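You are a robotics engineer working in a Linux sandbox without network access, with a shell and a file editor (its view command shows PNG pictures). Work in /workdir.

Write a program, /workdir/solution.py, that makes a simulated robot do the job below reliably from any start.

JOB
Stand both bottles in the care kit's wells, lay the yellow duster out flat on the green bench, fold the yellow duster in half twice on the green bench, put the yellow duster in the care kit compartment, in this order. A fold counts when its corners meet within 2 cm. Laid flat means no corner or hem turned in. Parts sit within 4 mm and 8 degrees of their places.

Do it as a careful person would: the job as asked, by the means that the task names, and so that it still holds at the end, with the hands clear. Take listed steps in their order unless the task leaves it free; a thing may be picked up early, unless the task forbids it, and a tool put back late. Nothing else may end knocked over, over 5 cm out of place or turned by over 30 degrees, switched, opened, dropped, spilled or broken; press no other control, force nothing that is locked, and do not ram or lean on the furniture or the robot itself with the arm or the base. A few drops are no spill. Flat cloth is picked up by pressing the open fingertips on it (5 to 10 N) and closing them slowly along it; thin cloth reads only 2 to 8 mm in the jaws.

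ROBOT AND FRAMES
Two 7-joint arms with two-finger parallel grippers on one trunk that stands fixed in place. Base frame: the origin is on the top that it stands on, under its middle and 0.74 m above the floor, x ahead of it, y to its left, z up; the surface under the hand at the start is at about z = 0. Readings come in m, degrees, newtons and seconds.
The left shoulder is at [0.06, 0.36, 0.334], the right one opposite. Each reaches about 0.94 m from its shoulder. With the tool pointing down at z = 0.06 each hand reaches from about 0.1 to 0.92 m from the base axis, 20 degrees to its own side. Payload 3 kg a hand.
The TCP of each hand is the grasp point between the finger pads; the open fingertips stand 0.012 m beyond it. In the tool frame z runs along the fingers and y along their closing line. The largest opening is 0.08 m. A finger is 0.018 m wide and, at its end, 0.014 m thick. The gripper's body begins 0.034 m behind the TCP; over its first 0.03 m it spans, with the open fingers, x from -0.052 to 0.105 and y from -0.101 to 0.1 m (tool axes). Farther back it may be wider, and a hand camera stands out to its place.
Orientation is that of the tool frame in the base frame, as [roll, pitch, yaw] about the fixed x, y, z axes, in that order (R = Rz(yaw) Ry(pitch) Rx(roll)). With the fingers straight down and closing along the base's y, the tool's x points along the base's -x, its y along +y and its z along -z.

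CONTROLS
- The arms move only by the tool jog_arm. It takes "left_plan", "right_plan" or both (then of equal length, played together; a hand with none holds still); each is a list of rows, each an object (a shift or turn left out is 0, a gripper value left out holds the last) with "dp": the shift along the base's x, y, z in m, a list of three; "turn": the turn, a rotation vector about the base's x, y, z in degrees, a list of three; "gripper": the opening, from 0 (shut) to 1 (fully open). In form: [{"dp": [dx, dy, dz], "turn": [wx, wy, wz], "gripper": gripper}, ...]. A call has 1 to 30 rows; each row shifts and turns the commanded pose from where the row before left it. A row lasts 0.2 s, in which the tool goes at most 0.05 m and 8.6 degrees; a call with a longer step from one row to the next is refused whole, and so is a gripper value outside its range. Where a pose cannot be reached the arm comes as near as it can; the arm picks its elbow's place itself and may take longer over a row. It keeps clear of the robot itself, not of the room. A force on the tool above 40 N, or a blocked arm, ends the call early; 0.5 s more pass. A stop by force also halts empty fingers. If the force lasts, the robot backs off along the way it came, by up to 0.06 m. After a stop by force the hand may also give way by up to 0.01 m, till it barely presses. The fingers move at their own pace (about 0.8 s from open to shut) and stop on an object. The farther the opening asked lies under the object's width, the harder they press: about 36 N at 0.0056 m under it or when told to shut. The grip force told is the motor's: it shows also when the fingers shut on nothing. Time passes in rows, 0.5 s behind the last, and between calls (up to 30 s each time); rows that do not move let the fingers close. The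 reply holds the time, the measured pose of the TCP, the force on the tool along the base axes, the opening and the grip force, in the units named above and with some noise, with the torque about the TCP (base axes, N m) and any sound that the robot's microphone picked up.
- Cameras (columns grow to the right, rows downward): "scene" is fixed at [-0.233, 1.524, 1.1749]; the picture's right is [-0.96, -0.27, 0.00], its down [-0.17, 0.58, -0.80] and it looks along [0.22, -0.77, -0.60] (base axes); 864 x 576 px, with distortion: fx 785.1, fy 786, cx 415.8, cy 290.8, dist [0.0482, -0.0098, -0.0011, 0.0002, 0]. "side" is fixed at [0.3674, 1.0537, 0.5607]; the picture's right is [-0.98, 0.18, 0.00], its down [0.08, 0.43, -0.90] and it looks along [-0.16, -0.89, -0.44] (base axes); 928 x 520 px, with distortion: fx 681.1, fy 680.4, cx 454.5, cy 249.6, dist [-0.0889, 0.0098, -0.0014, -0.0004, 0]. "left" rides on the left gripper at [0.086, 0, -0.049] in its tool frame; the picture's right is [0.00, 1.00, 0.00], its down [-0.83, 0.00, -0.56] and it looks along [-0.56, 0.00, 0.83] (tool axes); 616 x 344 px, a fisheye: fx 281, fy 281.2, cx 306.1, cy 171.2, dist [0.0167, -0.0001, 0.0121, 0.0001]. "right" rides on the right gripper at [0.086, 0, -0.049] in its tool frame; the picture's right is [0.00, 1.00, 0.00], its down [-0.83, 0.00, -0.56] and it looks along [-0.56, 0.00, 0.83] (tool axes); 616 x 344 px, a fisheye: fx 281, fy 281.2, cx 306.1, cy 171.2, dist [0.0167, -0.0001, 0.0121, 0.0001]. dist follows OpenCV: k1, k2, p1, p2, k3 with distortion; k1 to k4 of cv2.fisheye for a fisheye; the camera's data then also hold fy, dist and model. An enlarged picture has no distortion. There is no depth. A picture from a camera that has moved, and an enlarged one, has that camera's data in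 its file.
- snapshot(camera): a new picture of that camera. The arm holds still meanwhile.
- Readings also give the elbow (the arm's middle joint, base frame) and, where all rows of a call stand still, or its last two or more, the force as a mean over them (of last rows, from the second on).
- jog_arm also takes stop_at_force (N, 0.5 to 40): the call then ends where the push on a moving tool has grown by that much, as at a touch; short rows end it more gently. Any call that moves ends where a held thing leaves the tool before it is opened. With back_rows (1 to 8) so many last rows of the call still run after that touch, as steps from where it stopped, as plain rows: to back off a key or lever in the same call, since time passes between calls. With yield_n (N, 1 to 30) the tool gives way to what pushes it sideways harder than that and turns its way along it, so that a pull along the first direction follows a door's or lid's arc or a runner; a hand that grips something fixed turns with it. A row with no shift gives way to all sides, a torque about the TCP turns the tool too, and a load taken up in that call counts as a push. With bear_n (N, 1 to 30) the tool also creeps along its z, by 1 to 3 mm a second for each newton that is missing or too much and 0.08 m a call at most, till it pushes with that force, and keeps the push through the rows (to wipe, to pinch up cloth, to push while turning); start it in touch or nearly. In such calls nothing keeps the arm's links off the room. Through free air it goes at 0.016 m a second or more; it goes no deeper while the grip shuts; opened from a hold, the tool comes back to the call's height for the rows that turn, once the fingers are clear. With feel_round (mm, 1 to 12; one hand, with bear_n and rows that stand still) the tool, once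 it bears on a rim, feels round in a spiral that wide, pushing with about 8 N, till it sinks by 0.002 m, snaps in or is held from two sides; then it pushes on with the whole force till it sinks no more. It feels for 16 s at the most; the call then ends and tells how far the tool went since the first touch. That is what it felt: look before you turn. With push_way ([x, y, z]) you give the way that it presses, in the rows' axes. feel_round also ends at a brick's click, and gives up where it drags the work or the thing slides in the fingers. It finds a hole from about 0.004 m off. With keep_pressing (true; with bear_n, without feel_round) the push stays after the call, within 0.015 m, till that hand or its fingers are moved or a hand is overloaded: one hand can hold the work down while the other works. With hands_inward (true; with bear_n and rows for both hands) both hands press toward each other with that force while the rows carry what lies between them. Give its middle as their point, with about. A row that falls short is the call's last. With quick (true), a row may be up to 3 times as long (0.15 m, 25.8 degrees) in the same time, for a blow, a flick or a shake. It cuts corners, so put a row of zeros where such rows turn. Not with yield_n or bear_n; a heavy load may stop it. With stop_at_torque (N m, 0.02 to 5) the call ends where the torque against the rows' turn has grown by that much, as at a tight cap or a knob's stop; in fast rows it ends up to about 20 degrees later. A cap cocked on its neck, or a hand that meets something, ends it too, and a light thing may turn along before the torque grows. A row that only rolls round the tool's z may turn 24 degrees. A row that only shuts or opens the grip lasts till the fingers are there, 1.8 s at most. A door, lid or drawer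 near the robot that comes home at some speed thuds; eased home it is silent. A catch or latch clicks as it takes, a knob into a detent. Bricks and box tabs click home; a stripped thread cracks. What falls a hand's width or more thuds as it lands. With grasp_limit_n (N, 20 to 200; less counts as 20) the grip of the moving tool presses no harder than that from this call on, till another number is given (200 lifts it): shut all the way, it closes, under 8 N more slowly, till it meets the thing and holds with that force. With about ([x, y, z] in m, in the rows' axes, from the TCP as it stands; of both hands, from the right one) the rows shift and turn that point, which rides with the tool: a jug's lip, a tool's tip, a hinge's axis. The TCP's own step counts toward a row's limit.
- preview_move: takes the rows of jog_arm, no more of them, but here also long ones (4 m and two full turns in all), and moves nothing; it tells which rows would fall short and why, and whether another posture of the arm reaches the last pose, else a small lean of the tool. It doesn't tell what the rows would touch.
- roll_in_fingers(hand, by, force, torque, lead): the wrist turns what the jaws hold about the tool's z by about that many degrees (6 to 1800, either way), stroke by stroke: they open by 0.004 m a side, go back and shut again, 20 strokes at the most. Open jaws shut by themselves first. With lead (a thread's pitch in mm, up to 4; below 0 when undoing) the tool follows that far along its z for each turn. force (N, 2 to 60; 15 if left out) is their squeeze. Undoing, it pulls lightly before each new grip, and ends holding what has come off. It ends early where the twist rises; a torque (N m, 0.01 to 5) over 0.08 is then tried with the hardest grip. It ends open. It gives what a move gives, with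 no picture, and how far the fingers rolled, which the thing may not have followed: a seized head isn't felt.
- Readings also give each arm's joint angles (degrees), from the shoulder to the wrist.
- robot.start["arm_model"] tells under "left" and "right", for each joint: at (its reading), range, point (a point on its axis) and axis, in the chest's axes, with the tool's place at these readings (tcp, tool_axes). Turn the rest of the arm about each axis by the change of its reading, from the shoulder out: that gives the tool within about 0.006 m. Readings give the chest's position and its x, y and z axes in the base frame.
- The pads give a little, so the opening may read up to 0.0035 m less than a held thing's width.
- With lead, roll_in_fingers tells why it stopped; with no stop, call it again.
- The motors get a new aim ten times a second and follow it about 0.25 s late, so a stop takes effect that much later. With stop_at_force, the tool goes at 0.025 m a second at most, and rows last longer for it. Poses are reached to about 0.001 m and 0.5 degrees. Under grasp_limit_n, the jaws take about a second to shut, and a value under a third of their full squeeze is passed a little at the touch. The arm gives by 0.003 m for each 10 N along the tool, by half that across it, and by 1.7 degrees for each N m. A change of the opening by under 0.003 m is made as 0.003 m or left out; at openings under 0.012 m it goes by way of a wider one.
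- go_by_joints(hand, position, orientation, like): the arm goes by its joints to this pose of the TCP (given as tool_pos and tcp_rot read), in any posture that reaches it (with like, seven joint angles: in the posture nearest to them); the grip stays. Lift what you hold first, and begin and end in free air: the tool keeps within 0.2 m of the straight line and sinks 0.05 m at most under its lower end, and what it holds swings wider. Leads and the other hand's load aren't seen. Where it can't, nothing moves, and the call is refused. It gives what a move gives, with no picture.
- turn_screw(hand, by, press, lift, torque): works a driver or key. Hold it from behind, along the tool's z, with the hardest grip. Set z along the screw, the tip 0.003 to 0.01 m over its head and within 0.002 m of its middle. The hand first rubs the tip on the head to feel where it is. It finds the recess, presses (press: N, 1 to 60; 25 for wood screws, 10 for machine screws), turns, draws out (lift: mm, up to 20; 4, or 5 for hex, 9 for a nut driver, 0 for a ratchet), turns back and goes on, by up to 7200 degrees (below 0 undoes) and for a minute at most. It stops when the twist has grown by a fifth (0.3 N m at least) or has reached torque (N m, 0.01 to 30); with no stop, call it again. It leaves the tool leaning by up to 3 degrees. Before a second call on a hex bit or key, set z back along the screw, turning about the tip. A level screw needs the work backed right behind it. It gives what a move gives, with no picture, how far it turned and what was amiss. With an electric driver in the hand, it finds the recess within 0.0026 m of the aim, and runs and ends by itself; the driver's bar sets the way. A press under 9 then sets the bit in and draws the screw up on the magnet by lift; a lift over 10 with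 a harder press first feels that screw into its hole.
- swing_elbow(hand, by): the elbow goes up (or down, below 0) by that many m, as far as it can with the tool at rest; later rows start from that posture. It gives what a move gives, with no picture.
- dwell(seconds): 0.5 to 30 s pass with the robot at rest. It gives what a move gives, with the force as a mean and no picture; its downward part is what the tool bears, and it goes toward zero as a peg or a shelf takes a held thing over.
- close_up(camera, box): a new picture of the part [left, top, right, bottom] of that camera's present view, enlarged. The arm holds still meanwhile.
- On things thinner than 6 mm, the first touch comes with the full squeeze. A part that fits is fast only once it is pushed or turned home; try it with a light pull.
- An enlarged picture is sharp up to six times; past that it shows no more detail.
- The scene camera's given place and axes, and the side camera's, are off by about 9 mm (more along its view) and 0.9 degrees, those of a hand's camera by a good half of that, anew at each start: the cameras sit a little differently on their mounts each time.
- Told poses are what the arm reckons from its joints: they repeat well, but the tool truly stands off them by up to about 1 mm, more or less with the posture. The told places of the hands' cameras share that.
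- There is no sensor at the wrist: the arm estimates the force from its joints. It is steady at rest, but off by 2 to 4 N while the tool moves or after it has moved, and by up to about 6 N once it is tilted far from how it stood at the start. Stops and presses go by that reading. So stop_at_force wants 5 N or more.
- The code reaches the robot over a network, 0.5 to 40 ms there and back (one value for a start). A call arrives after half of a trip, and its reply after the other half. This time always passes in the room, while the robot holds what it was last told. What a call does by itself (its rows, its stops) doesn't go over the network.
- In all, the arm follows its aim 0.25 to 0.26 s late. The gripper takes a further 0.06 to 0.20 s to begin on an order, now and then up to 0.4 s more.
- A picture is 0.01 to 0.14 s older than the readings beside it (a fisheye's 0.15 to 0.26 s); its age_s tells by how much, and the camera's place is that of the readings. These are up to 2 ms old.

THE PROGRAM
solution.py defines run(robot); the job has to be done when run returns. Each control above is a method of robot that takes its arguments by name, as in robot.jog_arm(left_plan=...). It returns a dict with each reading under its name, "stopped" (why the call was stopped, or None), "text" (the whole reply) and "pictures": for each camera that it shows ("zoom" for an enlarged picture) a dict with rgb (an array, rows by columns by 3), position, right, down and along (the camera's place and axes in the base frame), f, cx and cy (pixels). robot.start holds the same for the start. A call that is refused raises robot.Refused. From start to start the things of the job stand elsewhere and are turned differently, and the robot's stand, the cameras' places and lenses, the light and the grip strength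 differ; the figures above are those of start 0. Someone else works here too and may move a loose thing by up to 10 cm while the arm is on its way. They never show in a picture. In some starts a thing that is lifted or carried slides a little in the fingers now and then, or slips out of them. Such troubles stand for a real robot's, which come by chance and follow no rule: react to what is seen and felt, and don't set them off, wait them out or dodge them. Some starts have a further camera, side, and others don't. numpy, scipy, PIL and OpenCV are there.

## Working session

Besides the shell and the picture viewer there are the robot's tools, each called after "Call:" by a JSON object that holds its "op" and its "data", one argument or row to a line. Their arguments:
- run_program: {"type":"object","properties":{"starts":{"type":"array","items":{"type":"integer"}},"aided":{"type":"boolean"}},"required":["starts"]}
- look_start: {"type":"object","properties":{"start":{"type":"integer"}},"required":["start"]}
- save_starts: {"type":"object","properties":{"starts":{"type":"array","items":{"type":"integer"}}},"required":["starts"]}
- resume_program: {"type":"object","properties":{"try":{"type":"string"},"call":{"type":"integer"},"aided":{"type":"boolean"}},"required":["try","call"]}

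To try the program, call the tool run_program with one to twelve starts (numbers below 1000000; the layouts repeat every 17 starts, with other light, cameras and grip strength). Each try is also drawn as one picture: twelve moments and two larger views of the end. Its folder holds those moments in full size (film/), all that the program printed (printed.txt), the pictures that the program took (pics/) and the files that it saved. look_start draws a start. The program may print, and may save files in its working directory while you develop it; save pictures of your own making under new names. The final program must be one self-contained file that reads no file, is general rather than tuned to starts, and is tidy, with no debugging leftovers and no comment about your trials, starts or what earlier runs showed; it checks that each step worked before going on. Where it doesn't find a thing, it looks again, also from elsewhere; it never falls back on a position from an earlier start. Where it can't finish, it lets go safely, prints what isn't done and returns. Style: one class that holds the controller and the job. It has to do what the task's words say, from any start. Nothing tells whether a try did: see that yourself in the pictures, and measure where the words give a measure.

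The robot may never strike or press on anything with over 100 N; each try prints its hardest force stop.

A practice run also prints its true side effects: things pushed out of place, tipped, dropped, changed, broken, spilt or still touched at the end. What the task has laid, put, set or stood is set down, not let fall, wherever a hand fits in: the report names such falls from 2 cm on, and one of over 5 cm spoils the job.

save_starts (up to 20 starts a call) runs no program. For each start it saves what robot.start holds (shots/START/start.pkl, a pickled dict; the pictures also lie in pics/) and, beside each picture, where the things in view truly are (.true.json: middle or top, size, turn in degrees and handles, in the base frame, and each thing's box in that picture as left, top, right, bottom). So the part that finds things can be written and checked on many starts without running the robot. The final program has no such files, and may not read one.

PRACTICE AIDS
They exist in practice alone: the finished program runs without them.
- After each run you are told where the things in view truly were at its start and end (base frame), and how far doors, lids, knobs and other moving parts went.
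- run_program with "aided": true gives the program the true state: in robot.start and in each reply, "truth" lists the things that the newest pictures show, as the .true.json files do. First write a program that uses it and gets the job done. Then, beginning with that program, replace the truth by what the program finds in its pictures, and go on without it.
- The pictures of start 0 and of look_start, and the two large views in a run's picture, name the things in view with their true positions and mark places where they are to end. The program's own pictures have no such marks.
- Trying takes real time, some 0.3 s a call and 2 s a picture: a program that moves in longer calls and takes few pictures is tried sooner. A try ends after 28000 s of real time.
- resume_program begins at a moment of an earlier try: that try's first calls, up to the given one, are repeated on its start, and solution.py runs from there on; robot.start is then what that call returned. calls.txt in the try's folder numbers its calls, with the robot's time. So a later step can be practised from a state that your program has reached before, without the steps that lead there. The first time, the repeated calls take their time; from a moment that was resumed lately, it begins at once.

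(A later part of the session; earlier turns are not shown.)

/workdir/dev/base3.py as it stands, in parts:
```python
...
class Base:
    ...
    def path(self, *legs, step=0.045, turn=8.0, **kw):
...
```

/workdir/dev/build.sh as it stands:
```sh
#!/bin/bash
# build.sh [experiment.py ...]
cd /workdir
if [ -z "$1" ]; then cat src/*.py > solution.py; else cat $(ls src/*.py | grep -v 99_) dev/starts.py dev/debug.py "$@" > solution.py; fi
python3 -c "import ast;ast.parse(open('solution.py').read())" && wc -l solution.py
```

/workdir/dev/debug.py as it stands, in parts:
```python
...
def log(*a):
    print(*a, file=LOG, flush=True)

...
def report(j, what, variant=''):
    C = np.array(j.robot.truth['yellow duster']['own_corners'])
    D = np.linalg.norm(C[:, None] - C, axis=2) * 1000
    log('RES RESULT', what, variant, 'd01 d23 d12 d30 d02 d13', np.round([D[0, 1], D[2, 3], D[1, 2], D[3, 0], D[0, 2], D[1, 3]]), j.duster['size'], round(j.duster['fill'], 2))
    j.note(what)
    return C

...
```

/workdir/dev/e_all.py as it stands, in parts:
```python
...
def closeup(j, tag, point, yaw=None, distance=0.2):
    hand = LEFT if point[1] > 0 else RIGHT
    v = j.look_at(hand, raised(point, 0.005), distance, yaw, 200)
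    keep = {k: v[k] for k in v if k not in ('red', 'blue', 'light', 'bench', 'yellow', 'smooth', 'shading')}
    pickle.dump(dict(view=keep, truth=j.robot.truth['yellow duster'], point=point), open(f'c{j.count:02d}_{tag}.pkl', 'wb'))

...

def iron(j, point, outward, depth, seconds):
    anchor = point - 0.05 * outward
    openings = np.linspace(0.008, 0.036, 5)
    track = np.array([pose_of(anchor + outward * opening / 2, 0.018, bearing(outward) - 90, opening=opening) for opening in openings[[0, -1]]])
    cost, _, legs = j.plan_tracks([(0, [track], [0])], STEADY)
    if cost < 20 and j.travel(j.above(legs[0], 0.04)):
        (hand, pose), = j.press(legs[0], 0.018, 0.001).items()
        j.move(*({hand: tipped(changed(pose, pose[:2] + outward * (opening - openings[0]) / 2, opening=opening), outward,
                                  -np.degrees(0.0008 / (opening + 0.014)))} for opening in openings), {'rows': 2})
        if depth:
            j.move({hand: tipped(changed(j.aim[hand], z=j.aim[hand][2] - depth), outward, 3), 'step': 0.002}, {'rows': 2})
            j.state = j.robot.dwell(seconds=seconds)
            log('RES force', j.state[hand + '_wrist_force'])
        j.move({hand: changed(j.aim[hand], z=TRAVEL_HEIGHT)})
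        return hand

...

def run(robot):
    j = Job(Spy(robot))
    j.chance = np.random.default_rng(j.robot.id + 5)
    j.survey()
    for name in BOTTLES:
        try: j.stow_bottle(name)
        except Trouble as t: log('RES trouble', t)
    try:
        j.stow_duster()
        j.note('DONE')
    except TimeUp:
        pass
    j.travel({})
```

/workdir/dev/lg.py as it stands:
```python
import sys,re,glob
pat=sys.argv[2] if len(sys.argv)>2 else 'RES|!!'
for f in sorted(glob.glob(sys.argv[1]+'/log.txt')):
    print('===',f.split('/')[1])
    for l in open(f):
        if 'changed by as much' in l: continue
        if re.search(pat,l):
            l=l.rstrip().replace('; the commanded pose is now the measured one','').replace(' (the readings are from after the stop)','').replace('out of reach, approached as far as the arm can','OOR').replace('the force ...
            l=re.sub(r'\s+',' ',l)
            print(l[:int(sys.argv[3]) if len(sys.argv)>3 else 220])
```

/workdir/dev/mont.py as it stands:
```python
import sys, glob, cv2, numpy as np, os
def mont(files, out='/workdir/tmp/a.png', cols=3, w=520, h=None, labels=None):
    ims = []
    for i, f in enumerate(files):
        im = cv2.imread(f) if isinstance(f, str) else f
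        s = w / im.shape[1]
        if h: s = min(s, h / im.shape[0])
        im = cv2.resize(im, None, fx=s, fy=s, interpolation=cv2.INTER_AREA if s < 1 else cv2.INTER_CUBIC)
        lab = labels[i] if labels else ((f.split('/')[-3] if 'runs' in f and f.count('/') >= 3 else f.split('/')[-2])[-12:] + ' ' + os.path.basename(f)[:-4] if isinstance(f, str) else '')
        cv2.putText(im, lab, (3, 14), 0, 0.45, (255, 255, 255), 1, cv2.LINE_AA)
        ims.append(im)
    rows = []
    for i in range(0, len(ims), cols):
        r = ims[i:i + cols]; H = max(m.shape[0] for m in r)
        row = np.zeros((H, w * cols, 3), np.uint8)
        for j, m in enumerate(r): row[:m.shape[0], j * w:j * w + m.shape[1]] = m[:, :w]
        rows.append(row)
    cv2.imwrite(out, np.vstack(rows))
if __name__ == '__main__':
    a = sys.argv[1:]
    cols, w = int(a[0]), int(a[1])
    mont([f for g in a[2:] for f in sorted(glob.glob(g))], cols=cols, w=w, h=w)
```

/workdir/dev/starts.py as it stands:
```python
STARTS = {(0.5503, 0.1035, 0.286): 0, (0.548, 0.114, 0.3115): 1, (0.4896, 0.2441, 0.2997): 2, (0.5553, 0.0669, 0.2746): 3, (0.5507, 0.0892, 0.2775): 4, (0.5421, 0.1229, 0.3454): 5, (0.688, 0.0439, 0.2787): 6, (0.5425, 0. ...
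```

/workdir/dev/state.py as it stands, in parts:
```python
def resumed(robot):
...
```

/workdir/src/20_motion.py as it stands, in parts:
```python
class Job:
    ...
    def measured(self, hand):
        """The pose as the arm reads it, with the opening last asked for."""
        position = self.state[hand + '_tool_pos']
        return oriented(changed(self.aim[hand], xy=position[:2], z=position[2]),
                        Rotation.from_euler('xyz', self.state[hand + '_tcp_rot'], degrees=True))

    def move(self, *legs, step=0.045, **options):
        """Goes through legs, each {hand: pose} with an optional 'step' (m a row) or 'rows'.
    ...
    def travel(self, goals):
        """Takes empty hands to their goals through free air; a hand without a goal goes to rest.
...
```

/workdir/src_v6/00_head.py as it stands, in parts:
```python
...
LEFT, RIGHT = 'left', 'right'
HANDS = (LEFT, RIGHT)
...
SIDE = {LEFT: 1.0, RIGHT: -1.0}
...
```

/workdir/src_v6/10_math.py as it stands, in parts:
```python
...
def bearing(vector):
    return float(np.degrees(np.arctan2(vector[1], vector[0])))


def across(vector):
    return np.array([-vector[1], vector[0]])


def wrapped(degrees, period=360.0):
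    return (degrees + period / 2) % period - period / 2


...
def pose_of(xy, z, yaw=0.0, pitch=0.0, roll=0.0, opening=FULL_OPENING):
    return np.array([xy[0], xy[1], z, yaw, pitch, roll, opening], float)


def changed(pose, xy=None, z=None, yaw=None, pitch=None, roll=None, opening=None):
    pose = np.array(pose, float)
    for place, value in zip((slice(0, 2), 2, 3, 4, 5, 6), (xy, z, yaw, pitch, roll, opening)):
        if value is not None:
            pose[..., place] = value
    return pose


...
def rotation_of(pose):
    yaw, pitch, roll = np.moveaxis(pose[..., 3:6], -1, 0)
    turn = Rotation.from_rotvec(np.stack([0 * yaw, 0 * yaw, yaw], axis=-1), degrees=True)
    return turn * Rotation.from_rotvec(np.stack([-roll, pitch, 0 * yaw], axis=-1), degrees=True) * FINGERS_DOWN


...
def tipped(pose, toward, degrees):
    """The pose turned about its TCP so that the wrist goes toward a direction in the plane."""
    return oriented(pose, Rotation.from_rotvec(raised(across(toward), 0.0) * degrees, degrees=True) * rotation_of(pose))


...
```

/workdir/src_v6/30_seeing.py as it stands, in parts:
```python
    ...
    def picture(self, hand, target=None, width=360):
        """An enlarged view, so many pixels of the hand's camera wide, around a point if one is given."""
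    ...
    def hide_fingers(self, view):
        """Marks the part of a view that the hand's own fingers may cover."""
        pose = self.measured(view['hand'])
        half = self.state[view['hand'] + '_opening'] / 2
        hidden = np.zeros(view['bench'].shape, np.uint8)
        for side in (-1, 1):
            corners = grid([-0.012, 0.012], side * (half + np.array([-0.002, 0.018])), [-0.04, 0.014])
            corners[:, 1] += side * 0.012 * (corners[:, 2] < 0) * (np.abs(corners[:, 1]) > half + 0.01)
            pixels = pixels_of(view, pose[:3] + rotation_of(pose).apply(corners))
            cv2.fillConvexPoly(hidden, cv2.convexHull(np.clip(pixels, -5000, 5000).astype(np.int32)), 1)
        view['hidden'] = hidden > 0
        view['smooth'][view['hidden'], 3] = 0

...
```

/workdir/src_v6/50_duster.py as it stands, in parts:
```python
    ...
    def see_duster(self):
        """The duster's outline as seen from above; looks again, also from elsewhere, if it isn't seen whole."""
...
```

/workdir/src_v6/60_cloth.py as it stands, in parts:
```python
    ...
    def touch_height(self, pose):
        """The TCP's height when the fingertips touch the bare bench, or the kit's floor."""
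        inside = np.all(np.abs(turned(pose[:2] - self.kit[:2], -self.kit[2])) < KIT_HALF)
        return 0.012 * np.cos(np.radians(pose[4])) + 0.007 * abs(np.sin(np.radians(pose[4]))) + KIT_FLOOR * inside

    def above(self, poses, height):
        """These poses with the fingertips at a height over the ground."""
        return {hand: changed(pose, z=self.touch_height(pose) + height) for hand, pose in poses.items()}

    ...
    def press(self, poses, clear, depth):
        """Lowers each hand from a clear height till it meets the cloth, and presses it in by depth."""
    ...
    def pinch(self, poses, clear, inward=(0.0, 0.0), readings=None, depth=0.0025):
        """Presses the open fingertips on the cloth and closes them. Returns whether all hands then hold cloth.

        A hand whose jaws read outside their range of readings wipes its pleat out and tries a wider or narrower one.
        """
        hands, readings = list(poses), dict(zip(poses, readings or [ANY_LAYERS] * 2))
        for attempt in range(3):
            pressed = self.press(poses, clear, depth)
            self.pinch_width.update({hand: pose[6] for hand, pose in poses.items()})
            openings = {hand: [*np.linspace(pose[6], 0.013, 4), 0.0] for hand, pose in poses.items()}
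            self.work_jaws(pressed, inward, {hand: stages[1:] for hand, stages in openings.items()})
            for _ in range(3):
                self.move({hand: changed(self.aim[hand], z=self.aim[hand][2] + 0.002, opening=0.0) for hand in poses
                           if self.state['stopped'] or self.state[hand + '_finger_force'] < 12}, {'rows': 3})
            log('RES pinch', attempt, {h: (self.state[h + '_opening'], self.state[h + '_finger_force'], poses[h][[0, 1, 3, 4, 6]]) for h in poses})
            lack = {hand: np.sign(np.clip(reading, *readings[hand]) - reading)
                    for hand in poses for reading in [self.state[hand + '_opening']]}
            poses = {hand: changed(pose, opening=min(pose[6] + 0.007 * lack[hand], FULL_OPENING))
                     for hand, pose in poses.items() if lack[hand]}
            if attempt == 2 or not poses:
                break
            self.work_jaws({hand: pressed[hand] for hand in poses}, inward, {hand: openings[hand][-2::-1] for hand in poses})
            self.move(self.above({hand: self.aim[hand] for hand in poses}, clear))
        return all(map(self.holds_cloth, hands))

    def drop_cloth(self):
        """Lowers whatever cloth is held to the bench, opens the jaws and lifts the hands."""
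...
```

```bash
cd /workdir; head -c 1500 dev/state_strip.py; echo; tail -c 800 dev/state_strip.py
```

```text
def resumed(robot):
    import zlib, base64
    S = pickle.loads(zlib.decompress(base64.b64decode("eJzt3X9sE9cdAHA752B+NsBYxbqKCxNdo05Q2NYJodKX4mhesZK1rGio7Rry48KZOXbwD6UJ0DMbIWTcxo88VmDThES7LV0VNq1a9wNhq9M2Rjs2oBMgoHVaMQZdV6OxkpYQ73747HN857uz70yWfr9/RD6/976f9+69u7NDuIs69lb/xibEZlzDEt/0hjF7pz/S3tG1qLElEKQWtUd8YW9TMNjUhdnpjUGqJeAPhYORljDux2ylUBOzTn+rWKUfe2w92GVvxr14Fa7x2D1ED6Yr2crWcFcHxTepaFuK+7aLpQRrfxA3NDSsTHEh/PDYwri5zzW3d/DC93cGTiNXdd2rB58eij009Uz/jTda45grZp3NgXDYR4Uw3+VZXZTPF+isDnh91eL7mHbQTr4b9BSpExXcxqw+18yDB77zZn3Fn9H7oQ8vrtyTiPHp3CjcPeQenLNxG2Y/0Ul7w1R1R8DnDdHa6aZeP/l+3YnX0IGrD11ZveedsekibGVnk88XwnQFOynU0uRrCnJ7gL4jdx/Qs/P3gGvypC17XTt8lxHextWi76MXuib//r81T+189VJMeIvrrKMtSCn0rv7Y4R4BiSyR7+hNSjt6xbHDNggICAgICAgICAgICAgICAgICAgICAgICAgICIiPedhTqYSZ+VLpiMrec6ZSwyakdqbGREJWWJVKjZhgkGONpPkGAsMcg7TIkC/WIg2nEQMVZ5DJ3O08Q56U0W845DlHc8uYQkZKv0Hm5IwXNlLZMrsBA0XlXctpReQRsj4QBgwmkdNsZ35e5cVbZcTIbaYR2YWFDBiyZqS2kV0UjBEj2wxpG5lJ56dcr2GXrRVGhxFN1yWMGVIzm1Z+PuLpuk4DBpFtZtdjJIozEtmX+o0qY4a0ePOu3kohVSb5jVG1rLnhNGhIK92gITXTcQhmdw8yYMiumMYNnfMhM0g9htR1xoBBZpshPYZ0xOYMStuQmjEGDHvOoDRC1jV9RlSoS+gx7HnNdB3m0lnBqW2QCs10HebSga7DYFSbacawrJMFDaVmug4PaS0ho8aIwv5TjVHZjihk2NWbaUc020kDhryZdsRtmfVhxJA1045kdu6MGAmb7ikXEyNtY2yfR2x6z1Z8xDN9NGLwE6Kb4JY6WYwxrPcIzI1CRlEJwbDM0H0sgFEWgwRDt4HAGFcGA4ZuwyTidhtmXaIKGYz1hmnDKGAw1hvmDUPdQGDoNkgwxpVh1gc4MMwxynG+AkO/ofuXL2CUxdD5e1wwJpCh8qn9VhmMBJoYRpw002BumxEt4hps2CjiPGbYKOKbqLqBbqPBgJEXJBglGnFTDeWTxkQxEqYe57fPGC7is4Th31+Zev0ox+/IJoph3pcDMP5fjImydskyGEwZDNOIj4HBgAEG
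 1.0], [0.0083, 1.0, 0.0], [-0.2789, 0.0023, 0.9603], [0.0035, 1.0, -0.0014], [0.8011, -0.0037, -0.5985], [0.0044, 1.0, -0.0002], [0.0005, -0.0002, -1.0]], 'slides': [False, False, False, False, False, False, False], 'tcp': [0.4962, -0.3614, -0.0442], 'tool_axes': [[-1.0, -0.0009, -0.0005], [-0.0009, 1.0, -0.0002], [0.0005, -0.0002, -1.0]]}}
    j = Job(spy)
    j.kit, j.bottles, j.walls, j.camera_error, j.bench_colour, j.aim = S['kit'], S['bottles'], S['walls'], S['err'], S['bench'], S['aim']
    j.free = np.unpackbits(S['free'])[:450 * 800].reshape(450, 800)
    j.free = cv2.morphologyEx(j.free, cv2.MORPH_CLOSE, disc(14))
    j.room = cv2.distanceTransform(j.free.astype(np.uint8), cv2.DIST_L2, 5) * MAP_CELL
    j.duster_place = np.mean(S['truth']['own_corners'], axis=0)[:2]
    return j
```

```bash
cd /workdir; python3 - <<'E'
import re
s=open('dev/e_all.py').read()
a=s.index('def iron('); b=s.index('def run(robot)')
open('dev/e_all.py','w').write(s[:a]+s[b:])
E
cat > dev/e_tmp.py <<'E'
def dozer(j, hand, corner, forward, sideways, aside, beyond, grip, h, stages=5):
    w = grip + beyond
    base = pose_of(corner + aside * sideways + (grip - w / 2) * forward, 0.014, bearing(-sideways) + 180, -18, opening=w)
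    base[3] = wrapped(base[3], 360)
    def at(o, z): return tipped(changed(base, base[:2] + forward * (w - o) / 2, z, opening=o), forward, -np.degrees(h / (max(o, 0.02) + 0.014)))
    first = {hand: at(w, 0.014)}
    j.travel(j.above(first, 0.04))
    pressed = j.press(first, 0.012, 0.002)[hand]
    log('RES pressed', pressed, j.state[hand + '_wrist_force'], j.state[hand + '_torque'])
    j.move(*({hand: at(o, pressed[2])} for o in [*np.linspace(w, 0.013, stages + 1)[1:], 0.0]), {'rows': 3})
    o = j.state[hand + '_opening']
    j.move({hand: changed(j.aim[hand], z=0.055), 'step': 0.012}, {'rows': 1})
    v = j.picture(hand, j.aim[hand][:3] - [0, 0, 0.02], 260)
    j.shots = getattr(j, 'shots', 0) + 1
    cv2.imwrite(f'p{j.shots}.jpg', v['rgb'][..., ::-1])
    C = np.array(j.robot.truth['yellow duster']['own_corners'])
    near = np.argsort(np.linalg.norm(C[:, :2] - corner, axis=1))[:2]
    log('RES DOZE', hand, beyond, h, 'reading', o, j.state[hand + '_opening'], j.state[hand + '_finger_force'], [np.round(1000 * np.array([(C[k, :2] - j.aim[hand][:2]) @ forward, (C[k, :2] - j.aim[hand][:2]) @ sideways, C[k, 2]])) for k in near])
    j.drop_cloth()

def run(robot):
    j = resumed(robot)
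    for rnd in range(2):
        d = j.see_duster(); report(j, 'strip')
        C = np.array(j.robot.truth['yellow duster']['own_corners'])
        s = np.sign(d['middle'][1] - C[:, 1].mean())
        hand = RIGHT if s > 0 else LEFT
        by_x = d['quad'][np.argsort(-d['quad'][:, 0])]
        for pair, f in ((by_x[:2], -1), (by_x[2:], 1)):
            corner = pair[np.argmin(s * pair[:, 1])]
            dozer(j, hand, corner, np.array([f, 0.0]), np.array([0.0, s]), 0.019, 0.004, 0.056, 0.0042)
    j.see_duster(); report(j, 'strip')
E
python3 - <<'E'
import sys; sys.path.insert(0,'/workdir')
exec(open('/workdir/src/00_head.py').read()+open('/workdir/src/10_math.py').read())
for hand in HANDS:
    forward=np.array([-1.,0]); print(hand, bearing(-forward)-90*SIDE[hand], rotation_of(pose_of((0,0),0,bearing(-forward)-90*SIDE[hand],-18)).apply([0,0,1]))
E
```

```text
left -90.0 [ 2.77555756e-17 -3.09016994e-01 -9.51056516e-01]
right 90.0 [ 2.77555756e-17  3.09016994e-01 -9.51056516e-01]
```

```bash
cd /workdir; dev/build.sh dev/state_strip.py dev/e_all.py dev/e_tmp.py
```

```text
1903 solution.py
```

Call:
{"op": "resume_program", "data": {
  "try": "022_start13",
  "call": 202,
  "aided": true
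}}

```text
start 13: the program ran to its end; ended at 434 s after 53 calls; force stops 0; side effects: none; picture: runs/070_start13/film.png
truly, at the start (base frame, m): wooden care kit middle [0.302, -0.543, 0.015], turned -167.0 degrees; white polish bottle middle [0.425, -0.246, 0.057], turned 151.0 degrees; yellow oil bottle middle [0.258, -0.317, 0.049], turned -66.0 degrees; yellow duster middle [0.426, 0.201, 0.023], its own corners [[0.376, 0.192, 0.001], [0.466, 0.11, 0.001], [0.397, 0.157, 0.022], [0.382, 0.324, 0.001]], 18% lying open; green bench top [0.338, -0.09, 0.0], turned 90.0 degrees; care kit compartment top [0.333, -0.536, 0.005], turned -167.0 degrees; hand brush middle [0.67, -0.11, 0.039], turned -86.0 degrees; small enamel tin middle [0.675, 0.3, 0.036], turned -120.0 degrees; wood stain tin middle [0.66, 0.41, 0.059], turned -80.0 degrees
truly, at the end (base frame, m): wooden care kit middle [0.304, -0.544, 0.015], turned -167.0 degrees; white polish bottle middle [0.217, -0.612, 0.062], turned 151.0 degrees; yellow oil bottle middle [0.196, -0.52, 0.054], turned -76.0 degrees; yellow duster middle [0.421, 0.012, 0.006], its own corners [[0.538, -0.041, 0.001], [0.308, -0.053, 0.009], [0.342, -0.068, 0.018], [0.533, -0.037, 0.003]], 40% lying open; green bench top [0.338, -0.09, 0.0], turned 90.0 degrees; care kit compartment top [0.335, -0.537, 0.005], turned -167.0 degrees; hand brush middle [0.67, -0.11, 0.039], turned -86.0 degrees
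```

```bash
cd /workdir; python3 dev/lg.py 'runs/070_start*' 'RES|!!|touch' 260; python3 dev/mont.py 4 480 'runs/070_start13/p?.jpg' 'runs/070_start13/n0?.jpg'
```

```text
=== 070_start13
RES RESULT strip d01 d23 d12 d30 d02 d13 [318. 315. 5. 6. 319. 314.] [0.162 0.324] 0.97
RES note 1 strip 0 0.568 0.52 call 3 rt 8
touch {'right': np.float64(0.0029)}
RES pressed [ 0.535 -0.026 0.015 89.485 -17.98 -3.306 0.06 ] [-1.3, -0.8, 4.7] [0.03, -0.21, 0.04]
RES DOZE right 0.004 0.0042 reading 0.0062 0.0062 12.6 [([-4., -8., 40.]), ([ -0., -14., 38.])]
touch {'right': np.float64(0.003)}
RES pressed [ 0.266 -0.028 0.015 90.515 -17.98 3.306 0.06 ] [-1.5, 0.0, 8.6] [-0.11, 0.54, 0.12]
RES DOZE right 0.004 0.0042 reading 0.003 0.0028 45.1 [([-13., -28., 1.]), ([ 1., -12., 49.])]
RES RESULT strip d01 d23 d12 d30 d02 d13 [283. 280. 13. 6. 276. 287.] [0.158 0.326] 0.88
RES note 2 strip 0 0.507 0.46 call 28 rt 117
touch {'right': np.float64(0.003)}
RES pressed [ 0.536 -0.025 0.015 89.485 -17.98 -3.306 0.06 ] [0.0, -2.5, 3.4] [0.11, -0.17, 0.08]
RES DOZE right 0.004 0.0042 reading 0.0053 0.0053 9.0 [([ -0., -10., 32.]), ([-0., -9., 43.])]
touch {'right': np.float64(0.0038)}
RES pressed [ 0.294 -0.036 0.015 90.515 -17.98 3.306 0.06 ] [0.8, -2.6, 4.6] [0.1, 0.36, 0.04]
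RES DOZE right 0.004 0.0042 reading 0.0035 0.0035 44.9 [([ -6., -18., 42.]), ([ 1., -19., 58.])]
RES RESULT strip d01 d23 d12 d30 d02 d13 [230. 194. 38. 7. 199. 226.] [0.156 0.314] 0.79
RES note 3 strip 0 0.429 0.4 call 53 rt 222
```

View /workdir/tmp/a.png

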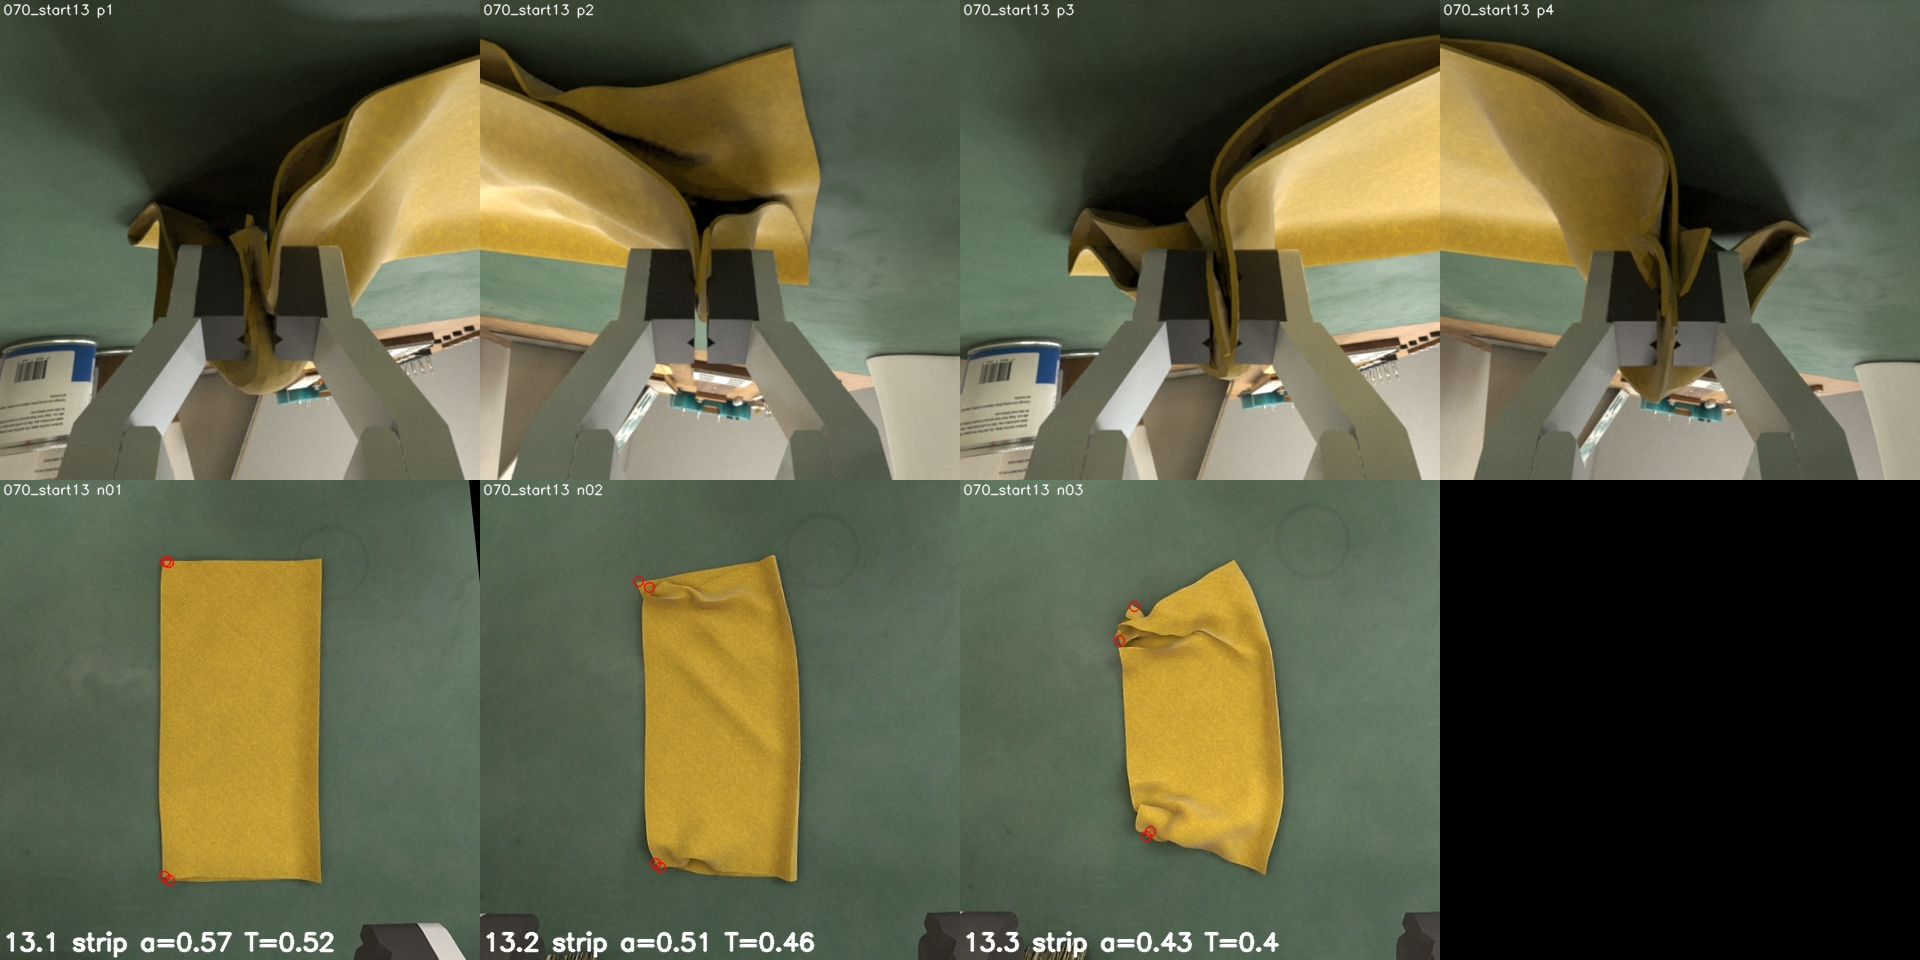

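```bash
cd /workdir; cat > dev/e_tmp.py <<'E'
def dozer(j, hand, corner, forward, sideways, aside, beyond, grip, tilt, push, pitch=-18, stages=4):
    w = grip + beyond
    base = pose_of(corner + aside * sideways + (grip - w / 2) * forward, 0.014, bearing(sideways), pitch, opening=w)
    def at(o, z): return tipped(changed(base, base[:2] + forward * (w - o) / 2, z, opening=o), forward, -tilt)
    first = {hand: at(w, 0.014)}
    j.travel(j.above(first, 0.04))
    j.move(j.above(first, 0.008), {'rows': 1})
    f0, t0 = np.array(j.state[hand + '_wrist_force']), np.array(j.state[hand + '_torque'])
    z = j.touch_height(first[hand]) + push
    j.move({hand: at(w, z), 'step': 0.003}, {'rows': 2})
    log('RES pressed', j.measured(hand), j.state[hand + '_wrist_force'] - f0, (j.state[hand + '_torque'] - t0)[:2] @ across(forward))
    j.move(*({hand: at(o, z)} for o in np.linspace(w, 0.013, stages + 1)[1:]), {hand: at(0.0, z + 0.001)}, {'rows': 3})
    o = j.state[hand + '_opening']
    j.move({hand: changed(j.aim[hand], z=0.04), 'step': 0.012}, {'rows': 1})
    v = j.picture(hand, j.aim[hand][:3] - [0, 0, 0.02], 260)
    j.shots = getattr(j, 'shots', 0) + 1
    cv2.imwrite(f'p{j.shots}.jpg', v['rgb'][..., ::-1])
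    C = np.array(j.robot.truth['yellow duster']['own_corners'])
    near = np.argsort(np.linalg.norm(C[:, :2] - corner, axis=1))[:2]
    log('RES DOZE', hand, beyond, tilt, push, 'reading', o, j.state[hand + '_opening'], j.state[hand + '_finger_force'], [np.round(1000 * np.array([(C[k, :2] - j.aim[hand][:2]) @ forward, (C[k, :2] - j.aim[hand][:2]) @ sideways, C[k, 2]])) for k in near])
    j.move({hand: changed(j.aim[hand], z=0.02)}, {hand: changed(j.aim[hand], z=0.02, opening=0.04)}, {'rows': 1}, {hand: changed(j.aim[hand], z=0.1, opening=0.04)})

def run(robot):
    j = resumed(robot)
    d = j.see_duster(); report(j, 'strip')
    C = np.array(j.robot.truth['yellow duster']['own_corners'])
    s = np.sign(d['middle'][1] - C[:, 1].mean())
    hand = RIGHT if s > 0 else LEFT
    by_x = d['quad'][np.argsort(-d['quad'][:, 0])]
    corners = [pair[np.argmin(s * pair[:, 1])] for pair in (by_x[:2], by_x[2:])]
    for corner, f in zip(corners, (-1, 1)):
        dozer(j, hand, corner, np.array([f, 0.0]), np.array([0.0, s]), 0.019, 0.004, 0.056, TILT, PUSH)
    d = j.see_duster(); report(j, 'strip')
    near = d['outline'][np.abs(d['outline'][:, 0] - d['middle'][0]) < 0.012]
    dozer(j, hand, near[np.argmin(s * near[:, 1])], np.array([0.0, s]), np.array([1.0, 0]), 0.0, 0.004, 0.056, TILT, PUSH)
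TILT, PUSH = 1.6, -0.001
E
dev/build.sh dev/state_strip.py dev/e_all.py dev/e_tmp.py
```

```text
1907 solution.py
```

Call:
{"op": "resume_program", "data": {
  "try": "022_start13",
  "call": 202,
  "aided": true
}}

```text
start 13: the program ran to its end; ended at 403 s after 33 calls; force stops 0; side effects: none; picture: runs/071_start13/film.png
truly, at the start (base frame, m): wooden care kit middle [0.302, -0.543, 0.015], turned -167.0 degrees; white polish bottle middle [0.425, -0.246, 0.057], turned 151.0 degrees; yellow oil bottle middle [0.258, -0.317, 0.049], turned -66.0 degrees; yellow duster middle [0.426, 0.201, 0.023], its own corners [[0.376, 0.192, 0.001], [0.466, 0.11, 0.001], [0.397, 0.157, 0.022], [0.382, 0.324, 0.001]], 18% lying open; green bench top [0.338, -0.09, 0.0], turned 90.0 degrees; care kit compartment top [0.333, -0.536, 0.005], turned -167.0 degrees; hand brush middle [0.67, -0.11, 0.039], turned -86.0 degrees; small enamel tin middle [0.675, 0.3, 0.036], turned -120.0 degrees; wood stain tin middle [0.66, 0.41, 0.059], turned -80.0 degrees
truly, at the end (base frame, m): wooden care kit middle [0.304, -0.544, 0.015], turned -167.0 degrees; white polish bottle middle [0.217, -0.612, 0.062], turned 151.0 degrees; yellow oil bottle middle [0.196, -0.52, 0.054], turned -76.0 degrees; yellow duster middle [0.406, 0.028, 0.005], its own corners [[0.52, -0.04, 0.001], [0.263, -0.046, 0.001], [0.281, -0.068, 0.001], [0.537, -0.037, 0.001]], 45% lying open; green bench top [0.338, -0.09, 0.0], turned 90.0 degrees; care kit compartment top [0.335, -0.537, 0.005], turned -167.0 degrees; wood stain tin middle [0.66, 0.41, 0.059], turned -80.0 degrees; hand brush middle [0.67, -0.11, 0.039], turned -86.0 degrees; small enamel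 tin middle [0.675, 0.3, 0.036], turned -120.0 degrees
```

```bash
cd /workdir; python3 dev/lg.py 'runs/071_start*' 'RES|!!|touch' 260; python3 dev/mont.py 3 480 'runs/071_start13/p?.jpg'
```

```text
=== 071_start13
RES RESULT strip d01 d23 d12 d30 d02 d13 [318. 315. 5. 6. 319. 314.] [0.163 0.324] 0.97
RES note 1 strip 0 0.567 0.52 call 3 rt 7
RES pressed [ 0.535 -0.027 0.015 89.703 -18.103 -1.836 0.06 ] [-2.2 -2.7 5.4] -0.12999999999999998
RES DOZE right 0.004 1.6 -0.001 reading 0.0039 0.0037 45.1 [([ -1., -11., 24.]), ([ -1., -11., 27.])]
RES pressed [ 0.266 -0.028 0.016 90.415 -18.003 1.74 0.06 ] [-2.9 0.8 10.7] -0.18
RES DOZE right 0.004 1.6 -0.001 reading 0.0097 0.0087 40.1 [([ -4., -14., 23.]), ([ -2., -31., 51.])]
RES RESULT strip d01 d23 d12 d30 d02 d13 [231. 218. 36. 14. 205. 244.] [0.16 0.321] 0.84
RES note 2 strip 0 0.478 0.43 call 24 rt 104
RES pressed [ 0.398 -0.034 0.015 -0.049 -17.802 -1.548 0.06 ] [-1.6 -1.7 5. ] -0.05
RES DOZE right 0.004 1.6 -0.001 reading 0.0067 0.0064 36.0 [([ -64., -111., 1.]), ([-37., 122., 1.])]
```

View /workdir/tmp/a.png

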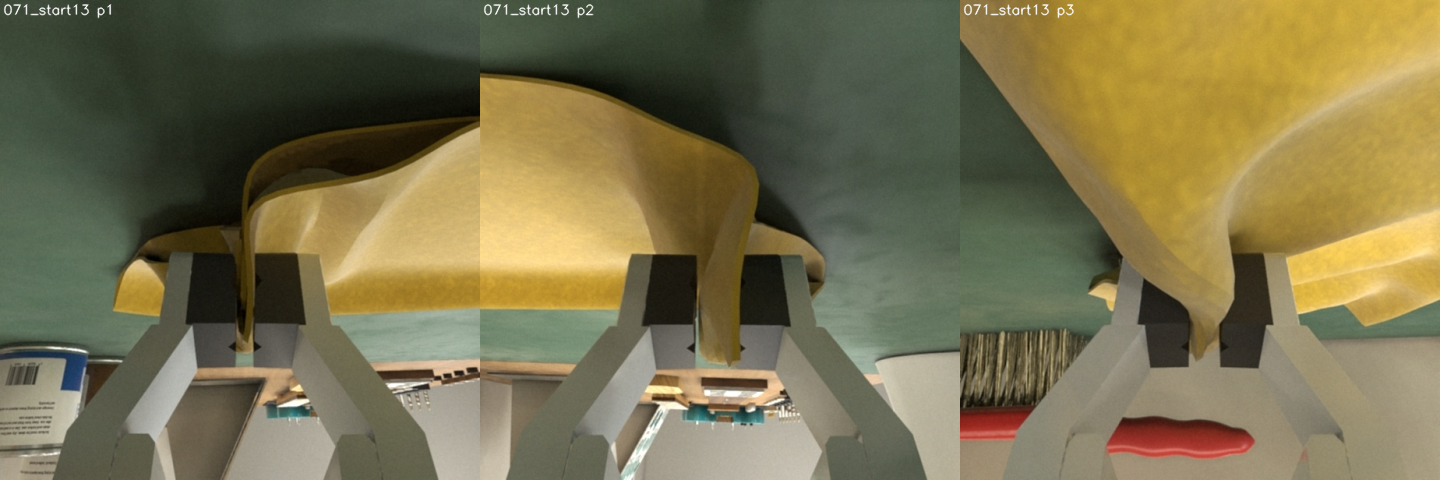

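```bash
cd /workdir; cat tmp/chain.py; cat tmp/chain4.py; cat tmp/chain3.py | head -60
```

```text
import numpy as np
A=0.0158
def simulate(rows, n, curl, dh, mu, drag, tau=0.1, stiff=1.0, dt=0.0006, curl2=None, trace=False):
    """rows: (R,2) hand aims (forward, height of top vertex) each 0.2 s. batch arrays curl (deg, + = tip points forward), dh, mu, drag"""
    B=len(curl); g=9.81
    m=np.ones(n+1); m[-1]=0.5; w=1/m; w[0]=0
    k=stiff*(0.5*g*A)/0.31; ty=np.radians(40)
    X=np.zeros((B,n+1,2)); X[:,:,0]=rows[0,0]; X[:,:,1]=rows[0,1]+dh[:,None]-A*np.arange(n+1)
    V=np.zeros_like(X); th0=np.zeros((B,n-1)); th0[:,-1]=np.radians(curl)
    if curl2 is not None: th0[:,-2]=np.radians(curl2)
    T=0.2*(len(rows)-1); p1=rows[0].copy(); p2=rows[0].copy(); tr=[]
    prev=np.zeros((B,n-1))
    for s in range(int((T+1.4)/dt)):
        t=s*dt-0.6
        aim=np.array([np.interp(t,0.2*np.arange(len(rows)),rows[:,i]) for i in (0,1)])
        p1+=(aim-p1)*dt/tau; p2+=(p1-p2)*dt/tau
        E=X[:,1:]-X[:,:-1]; L2=(E**2).sum(-1)
        th=np.arctan2(E[:,:-1,0]*E[:,1:,1]-E[:,:-1,1]*E[:,1:,0],(E[:,:-1]*E[:,1:]).sum(-1))
        th=prev+(th-prev+np.pi)%(2*np.pi)-np.pi
        th0=np.clip(th0,th-ty,th+ty)
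        M=-k*(th-th0)-k*0.01*(th-prev)/dt-20*k*np.sign(th)*np.maximum(np.abs(th)-3.0,0); prev=th
        N=np.stack([-E[...,1],E[...,0]],-1)/L2[...,None]
        F=np.zeros_like(X)
        a=M[...,None]*N[:,1:]; b=M[...,None]*N[:,:-1]
        F[:,2:]+=a; F[:,1:-1]-=a+b; F[:,:-2]+=b
        V+=dt*(F*w[:,None]-np.array([0,g])-(drag[:,None,None]+(8 if t<0 else 0))*V)
        P=X+dt*V; P[:,0,0]=p2[0]; P[:,0,1]=p2[1]+dh
        for it in range(2):
            for o in (0,1):
                i=np.arange(o,n,2); d=P[:,i+1]-P[:,i]; l=np.linalg.norm(d,axis=-1,keepdims=True)
                c=d*(1-A/l)/(w[i]+w[i+1])[:,None]
                P[:,i]+=c*w[i][:,None]; P[:,i+1]-=c*w[i+1][:,None]
            pen=np.maximum(-P[...,1],0); P[...,1]+=pen
            sl=P[...,0]-X[...,0]; P[...,0]-=np.clip(sl,-mu[:,None]*pen,mu[:,None]*pen)
        V=(P-X)/dt; X=P
        if trace and s%80==0: tr.append(X.copy())
    E=X[:,1:]-X[:,:-1]
    tuck=(E[:,-4:,0]>0).any(1)
    return (tuck,X,tr)
def rows_of(stops,steps):
    out=[np.array(stops[0],float)]
    for s,st in zip(stops[1:],steps):
        s=np.array(s,float); b=out[-1]; r=max(1,int(np.ceil(np.linalg.norm(s-b)/st-1e-6)))
        out+=[b+(s-b)*i/r for i in range(1,r+1)]
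    return np.array(out)
import itertools
def table(rows,n,name,curls=(0,15,25,33,40),dhs=(-0.01,0,0.01),mus=(0.4,0.7,1.0),drags=(0.5,3.0),**kw):
    G=np.array(list(itertools.product(curls,dhs,mus,drags)))
    t,X,_=simulate(rows,n,*G.T,**kw)
    t=t.reshape(len(curls),len(dhs),len(mus),len(drags))
    print(f'{name:34s} all {t.mean():.2f} by curl',t.mean((1,2,3)).round(2),'dh',t.mean((0,2,3)).round(2),'mu',t.mean((0,1,3)).round(2),'drag',t.mean((0,1,2)).round(2),flush=True)
    return t
if __name__=='__main__':
    n=16;L=n*A;tr=0.283
    S=[(0,L+0.05),(0,L+0.015),(0.09,L-0.03),(0.67*tr,0.45*L),(tr,0.024)]
    for st in (0.02,0.035,0.05,0.1,0.15): table(rows_of(S,[0.035]+[st]*3),n,f'spread now {st}')
    n=8;L=n*A;tr=1.25*L+0.05
    S=[(0,L+0.05),(0,L+0.02),(0.04,L-0.01),(0.58*tr,L/2),(tr-0.025,0.012)]
    for st in (0.02,0.05,0.1,0.15): table(rows_of(S,[0.02]+[st]*3),n,f'F1 now {st}')
import sys; sys.argv=['x','none']; sys.path.insert(0,'/workdir/tmp')
exec(open('/workdir/tmp/chain3.py').read().split('n=16')[0])
n=16;L=n*A;D=(0.008,0.055)
def R(pre,*r): return np.array([(x,L+z) for x,z in pre]+[(x,L*a+b) for x,a,b in r])
Q=((0.07,1,-0.03),(0.14,1,-0.08),(0.195,1,-0.135),(0.23,0,0.08),(0.26,0,0.045),(0.297,0,0.024))
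ev('q70',R([(0,0),(0,0)],*Q),n,D)
P=[(0.1,0.05),(0.067,0.033),(0.033,0.017),(0,0)]
for w in (0,1,2,3): ev(f'pre wait{w}',R(P+[(0,0)]*w,*Q),n,D)
P=[(0.1,0.05),(0.05,0.025),(0,0)]
ev('pre2',R(P,*Q),n,D)
import sys; sys.path.insert(0,'/workdir/tmp')
from chain import *
B=120
def batch(dhs):
    r=np.random.default_rng(1)
    return dict(curl=r.uniform(15,42,B),dh=r.uniform(*dhs,B),mu=r.uniform(0.35,1.0,B),drag=r.choice([0.3,1.5,4.0],B),curl2=r.choice([0,0,20,40],B).astype(float))
def ev(name,rows,n,dhs,**kw):
    b=batch(dhs); out=[]
    for tau,stiff in ((0.06,1.0),(0.12,1.0),(0.1,2.0)):
        t,X,_=simulate(rows,n,tau=tau,stiff=stiff,**b)
        E=X[:,1:]-X[:,:-1]; slack=(A+E[:,4:,0]).sum(1)
        q=np.digitize(b['dh'],np.linspace(*dhs,5)[1:-1])
        out.append(f"{t.mean():.2f} {[round(float(t[q==i].mean()),1) for i in range(4)]} sl {np.mean(slack[~t]>0.008):.2f}")
    print(f'{name:22s}',' | '.join(out),flush=True)
n=16;L=n*A;tr=0.283;D=(0.003,0.05)
if sys.argv[1]=='a':
    def R(*r): return np.array([(0,L),(0,L)]+[(x,L*a+b) for x,a,b in r])
    ev('q 70 steep',R((0.06,1,-0.04),(0.13,1,-0.1),(0.19,1,-0.16),(0.23,0,0.06),(0.26,0,0.04),(0.283,0,0.024)),n,D)
    ev('q 70',R((0.07,1,-0.03),(0.14,1,-0.08),(0.195,1,-0.135),(0.23,0,0.08),(0.26,0,0.045),(0.283,0,0.024)),n,D)
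    ev('q 90',R((0.09,1,-0.04),(0.17,1,-0.11),(0.215,0,0.09),(0.245,0,0.06),(0.265,0,0.04),(0.283,0,0.024)),n,D)
    ev('q 90 steep',R((0.085,1,-0.06),(0.17,1,-0.14),(0.215,0,0.07),(0.245,0,0.05),(0.265,0,0.035),(0.283,0,0.024)),n,D)
    ev('q 110',R((0.11,1,-0.065),(0.19,1,-0.14),(0.225,0,0.08),(0.245,0,0.06),(0.265,0,0.04),(0.283,0,0.024)),n,D)
    ev('q 110 steep',R((0.11,1,-0.09),(0.19,1,-0.17),(0.225,0,0.06),(0.245,0,0.045),(0.265,0,0.035),(0.283,0,0.024)),n,D)
    ev('q 60/100',R((0.06,1,-0.02),(0.16,1,-0.11),(0.215,0,0.09),(0.245,0,0.06),(0.265,0,0.04),(0.283,0,0.024)),n,D)
    ev('q 50/110',R((0.05,1,-0.03),(0.16,1,-0.13),(0.215,0,0.07),(0.245,0,0.05),(0.265,0,0.035),(0.283,0,0.024)),n,D)
else:
    import chain, itertools
    src=open('/workdir/tmp/chain.py').read().split('def rows_of')[0].replace("prev=np.zeros((B,n-1))","prev=np.zeros((B,n-1)); prev[:,-1]=np.radians(curl); X[:,-1]=X[:,-2]+A*np.column_stack([np.sin(prev[:,-1]),-np.cos(prev[:,-1])])")
    exec(src)
    G=np.array(list(itertools.product((0,140,-140),(0.3,1.5,4.0))))
    for name,seq in (('lat 2x50',[(0.05,0)]*2+[(-0.05,0)]*2),('lat 2x80',[(0.08,0)]*2+[(-0.08,0)]*2),('lat 2x120',[(0.12,0)]*2+[(-0.12,0)]*2),('lat 1x100',[(0.1,0),(-0.1,0)]*2),('lat 1x150',[(0.15,0),(-0.15,0)]*2),('vert 150',[(0,0.15),(0,-0.15)]*2),('diag',[(0.1,0.1),(-0.1,-0.1)]*2)):
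        rows=np.cumsum([(0,0.6)]+seq*3+[(0,0)]*8,axis=0)
        out=[]
        for tau,stiff in ((0.06,1.0),(0.12,1.0),(0.06,2.0)):
            t,X,_=simulate(rows,n,G[:,0],0*G[:,0],0*G[:,0],G[:,1],tau=tau,stiff=stiff)
            E=X[:,1:]-X[:,:-1]
            th=np.degrees(np.arctan2(E[:,-2,0]*E[:,-1,1]-E[:,-2,1]*E[:,-1,0],(E[:,-2]*E[:,-1]).sum(-1)))
            out.append(str(th.round().astype(int).tolist()))
        print(name,' | '.join(out),flush=True)
```

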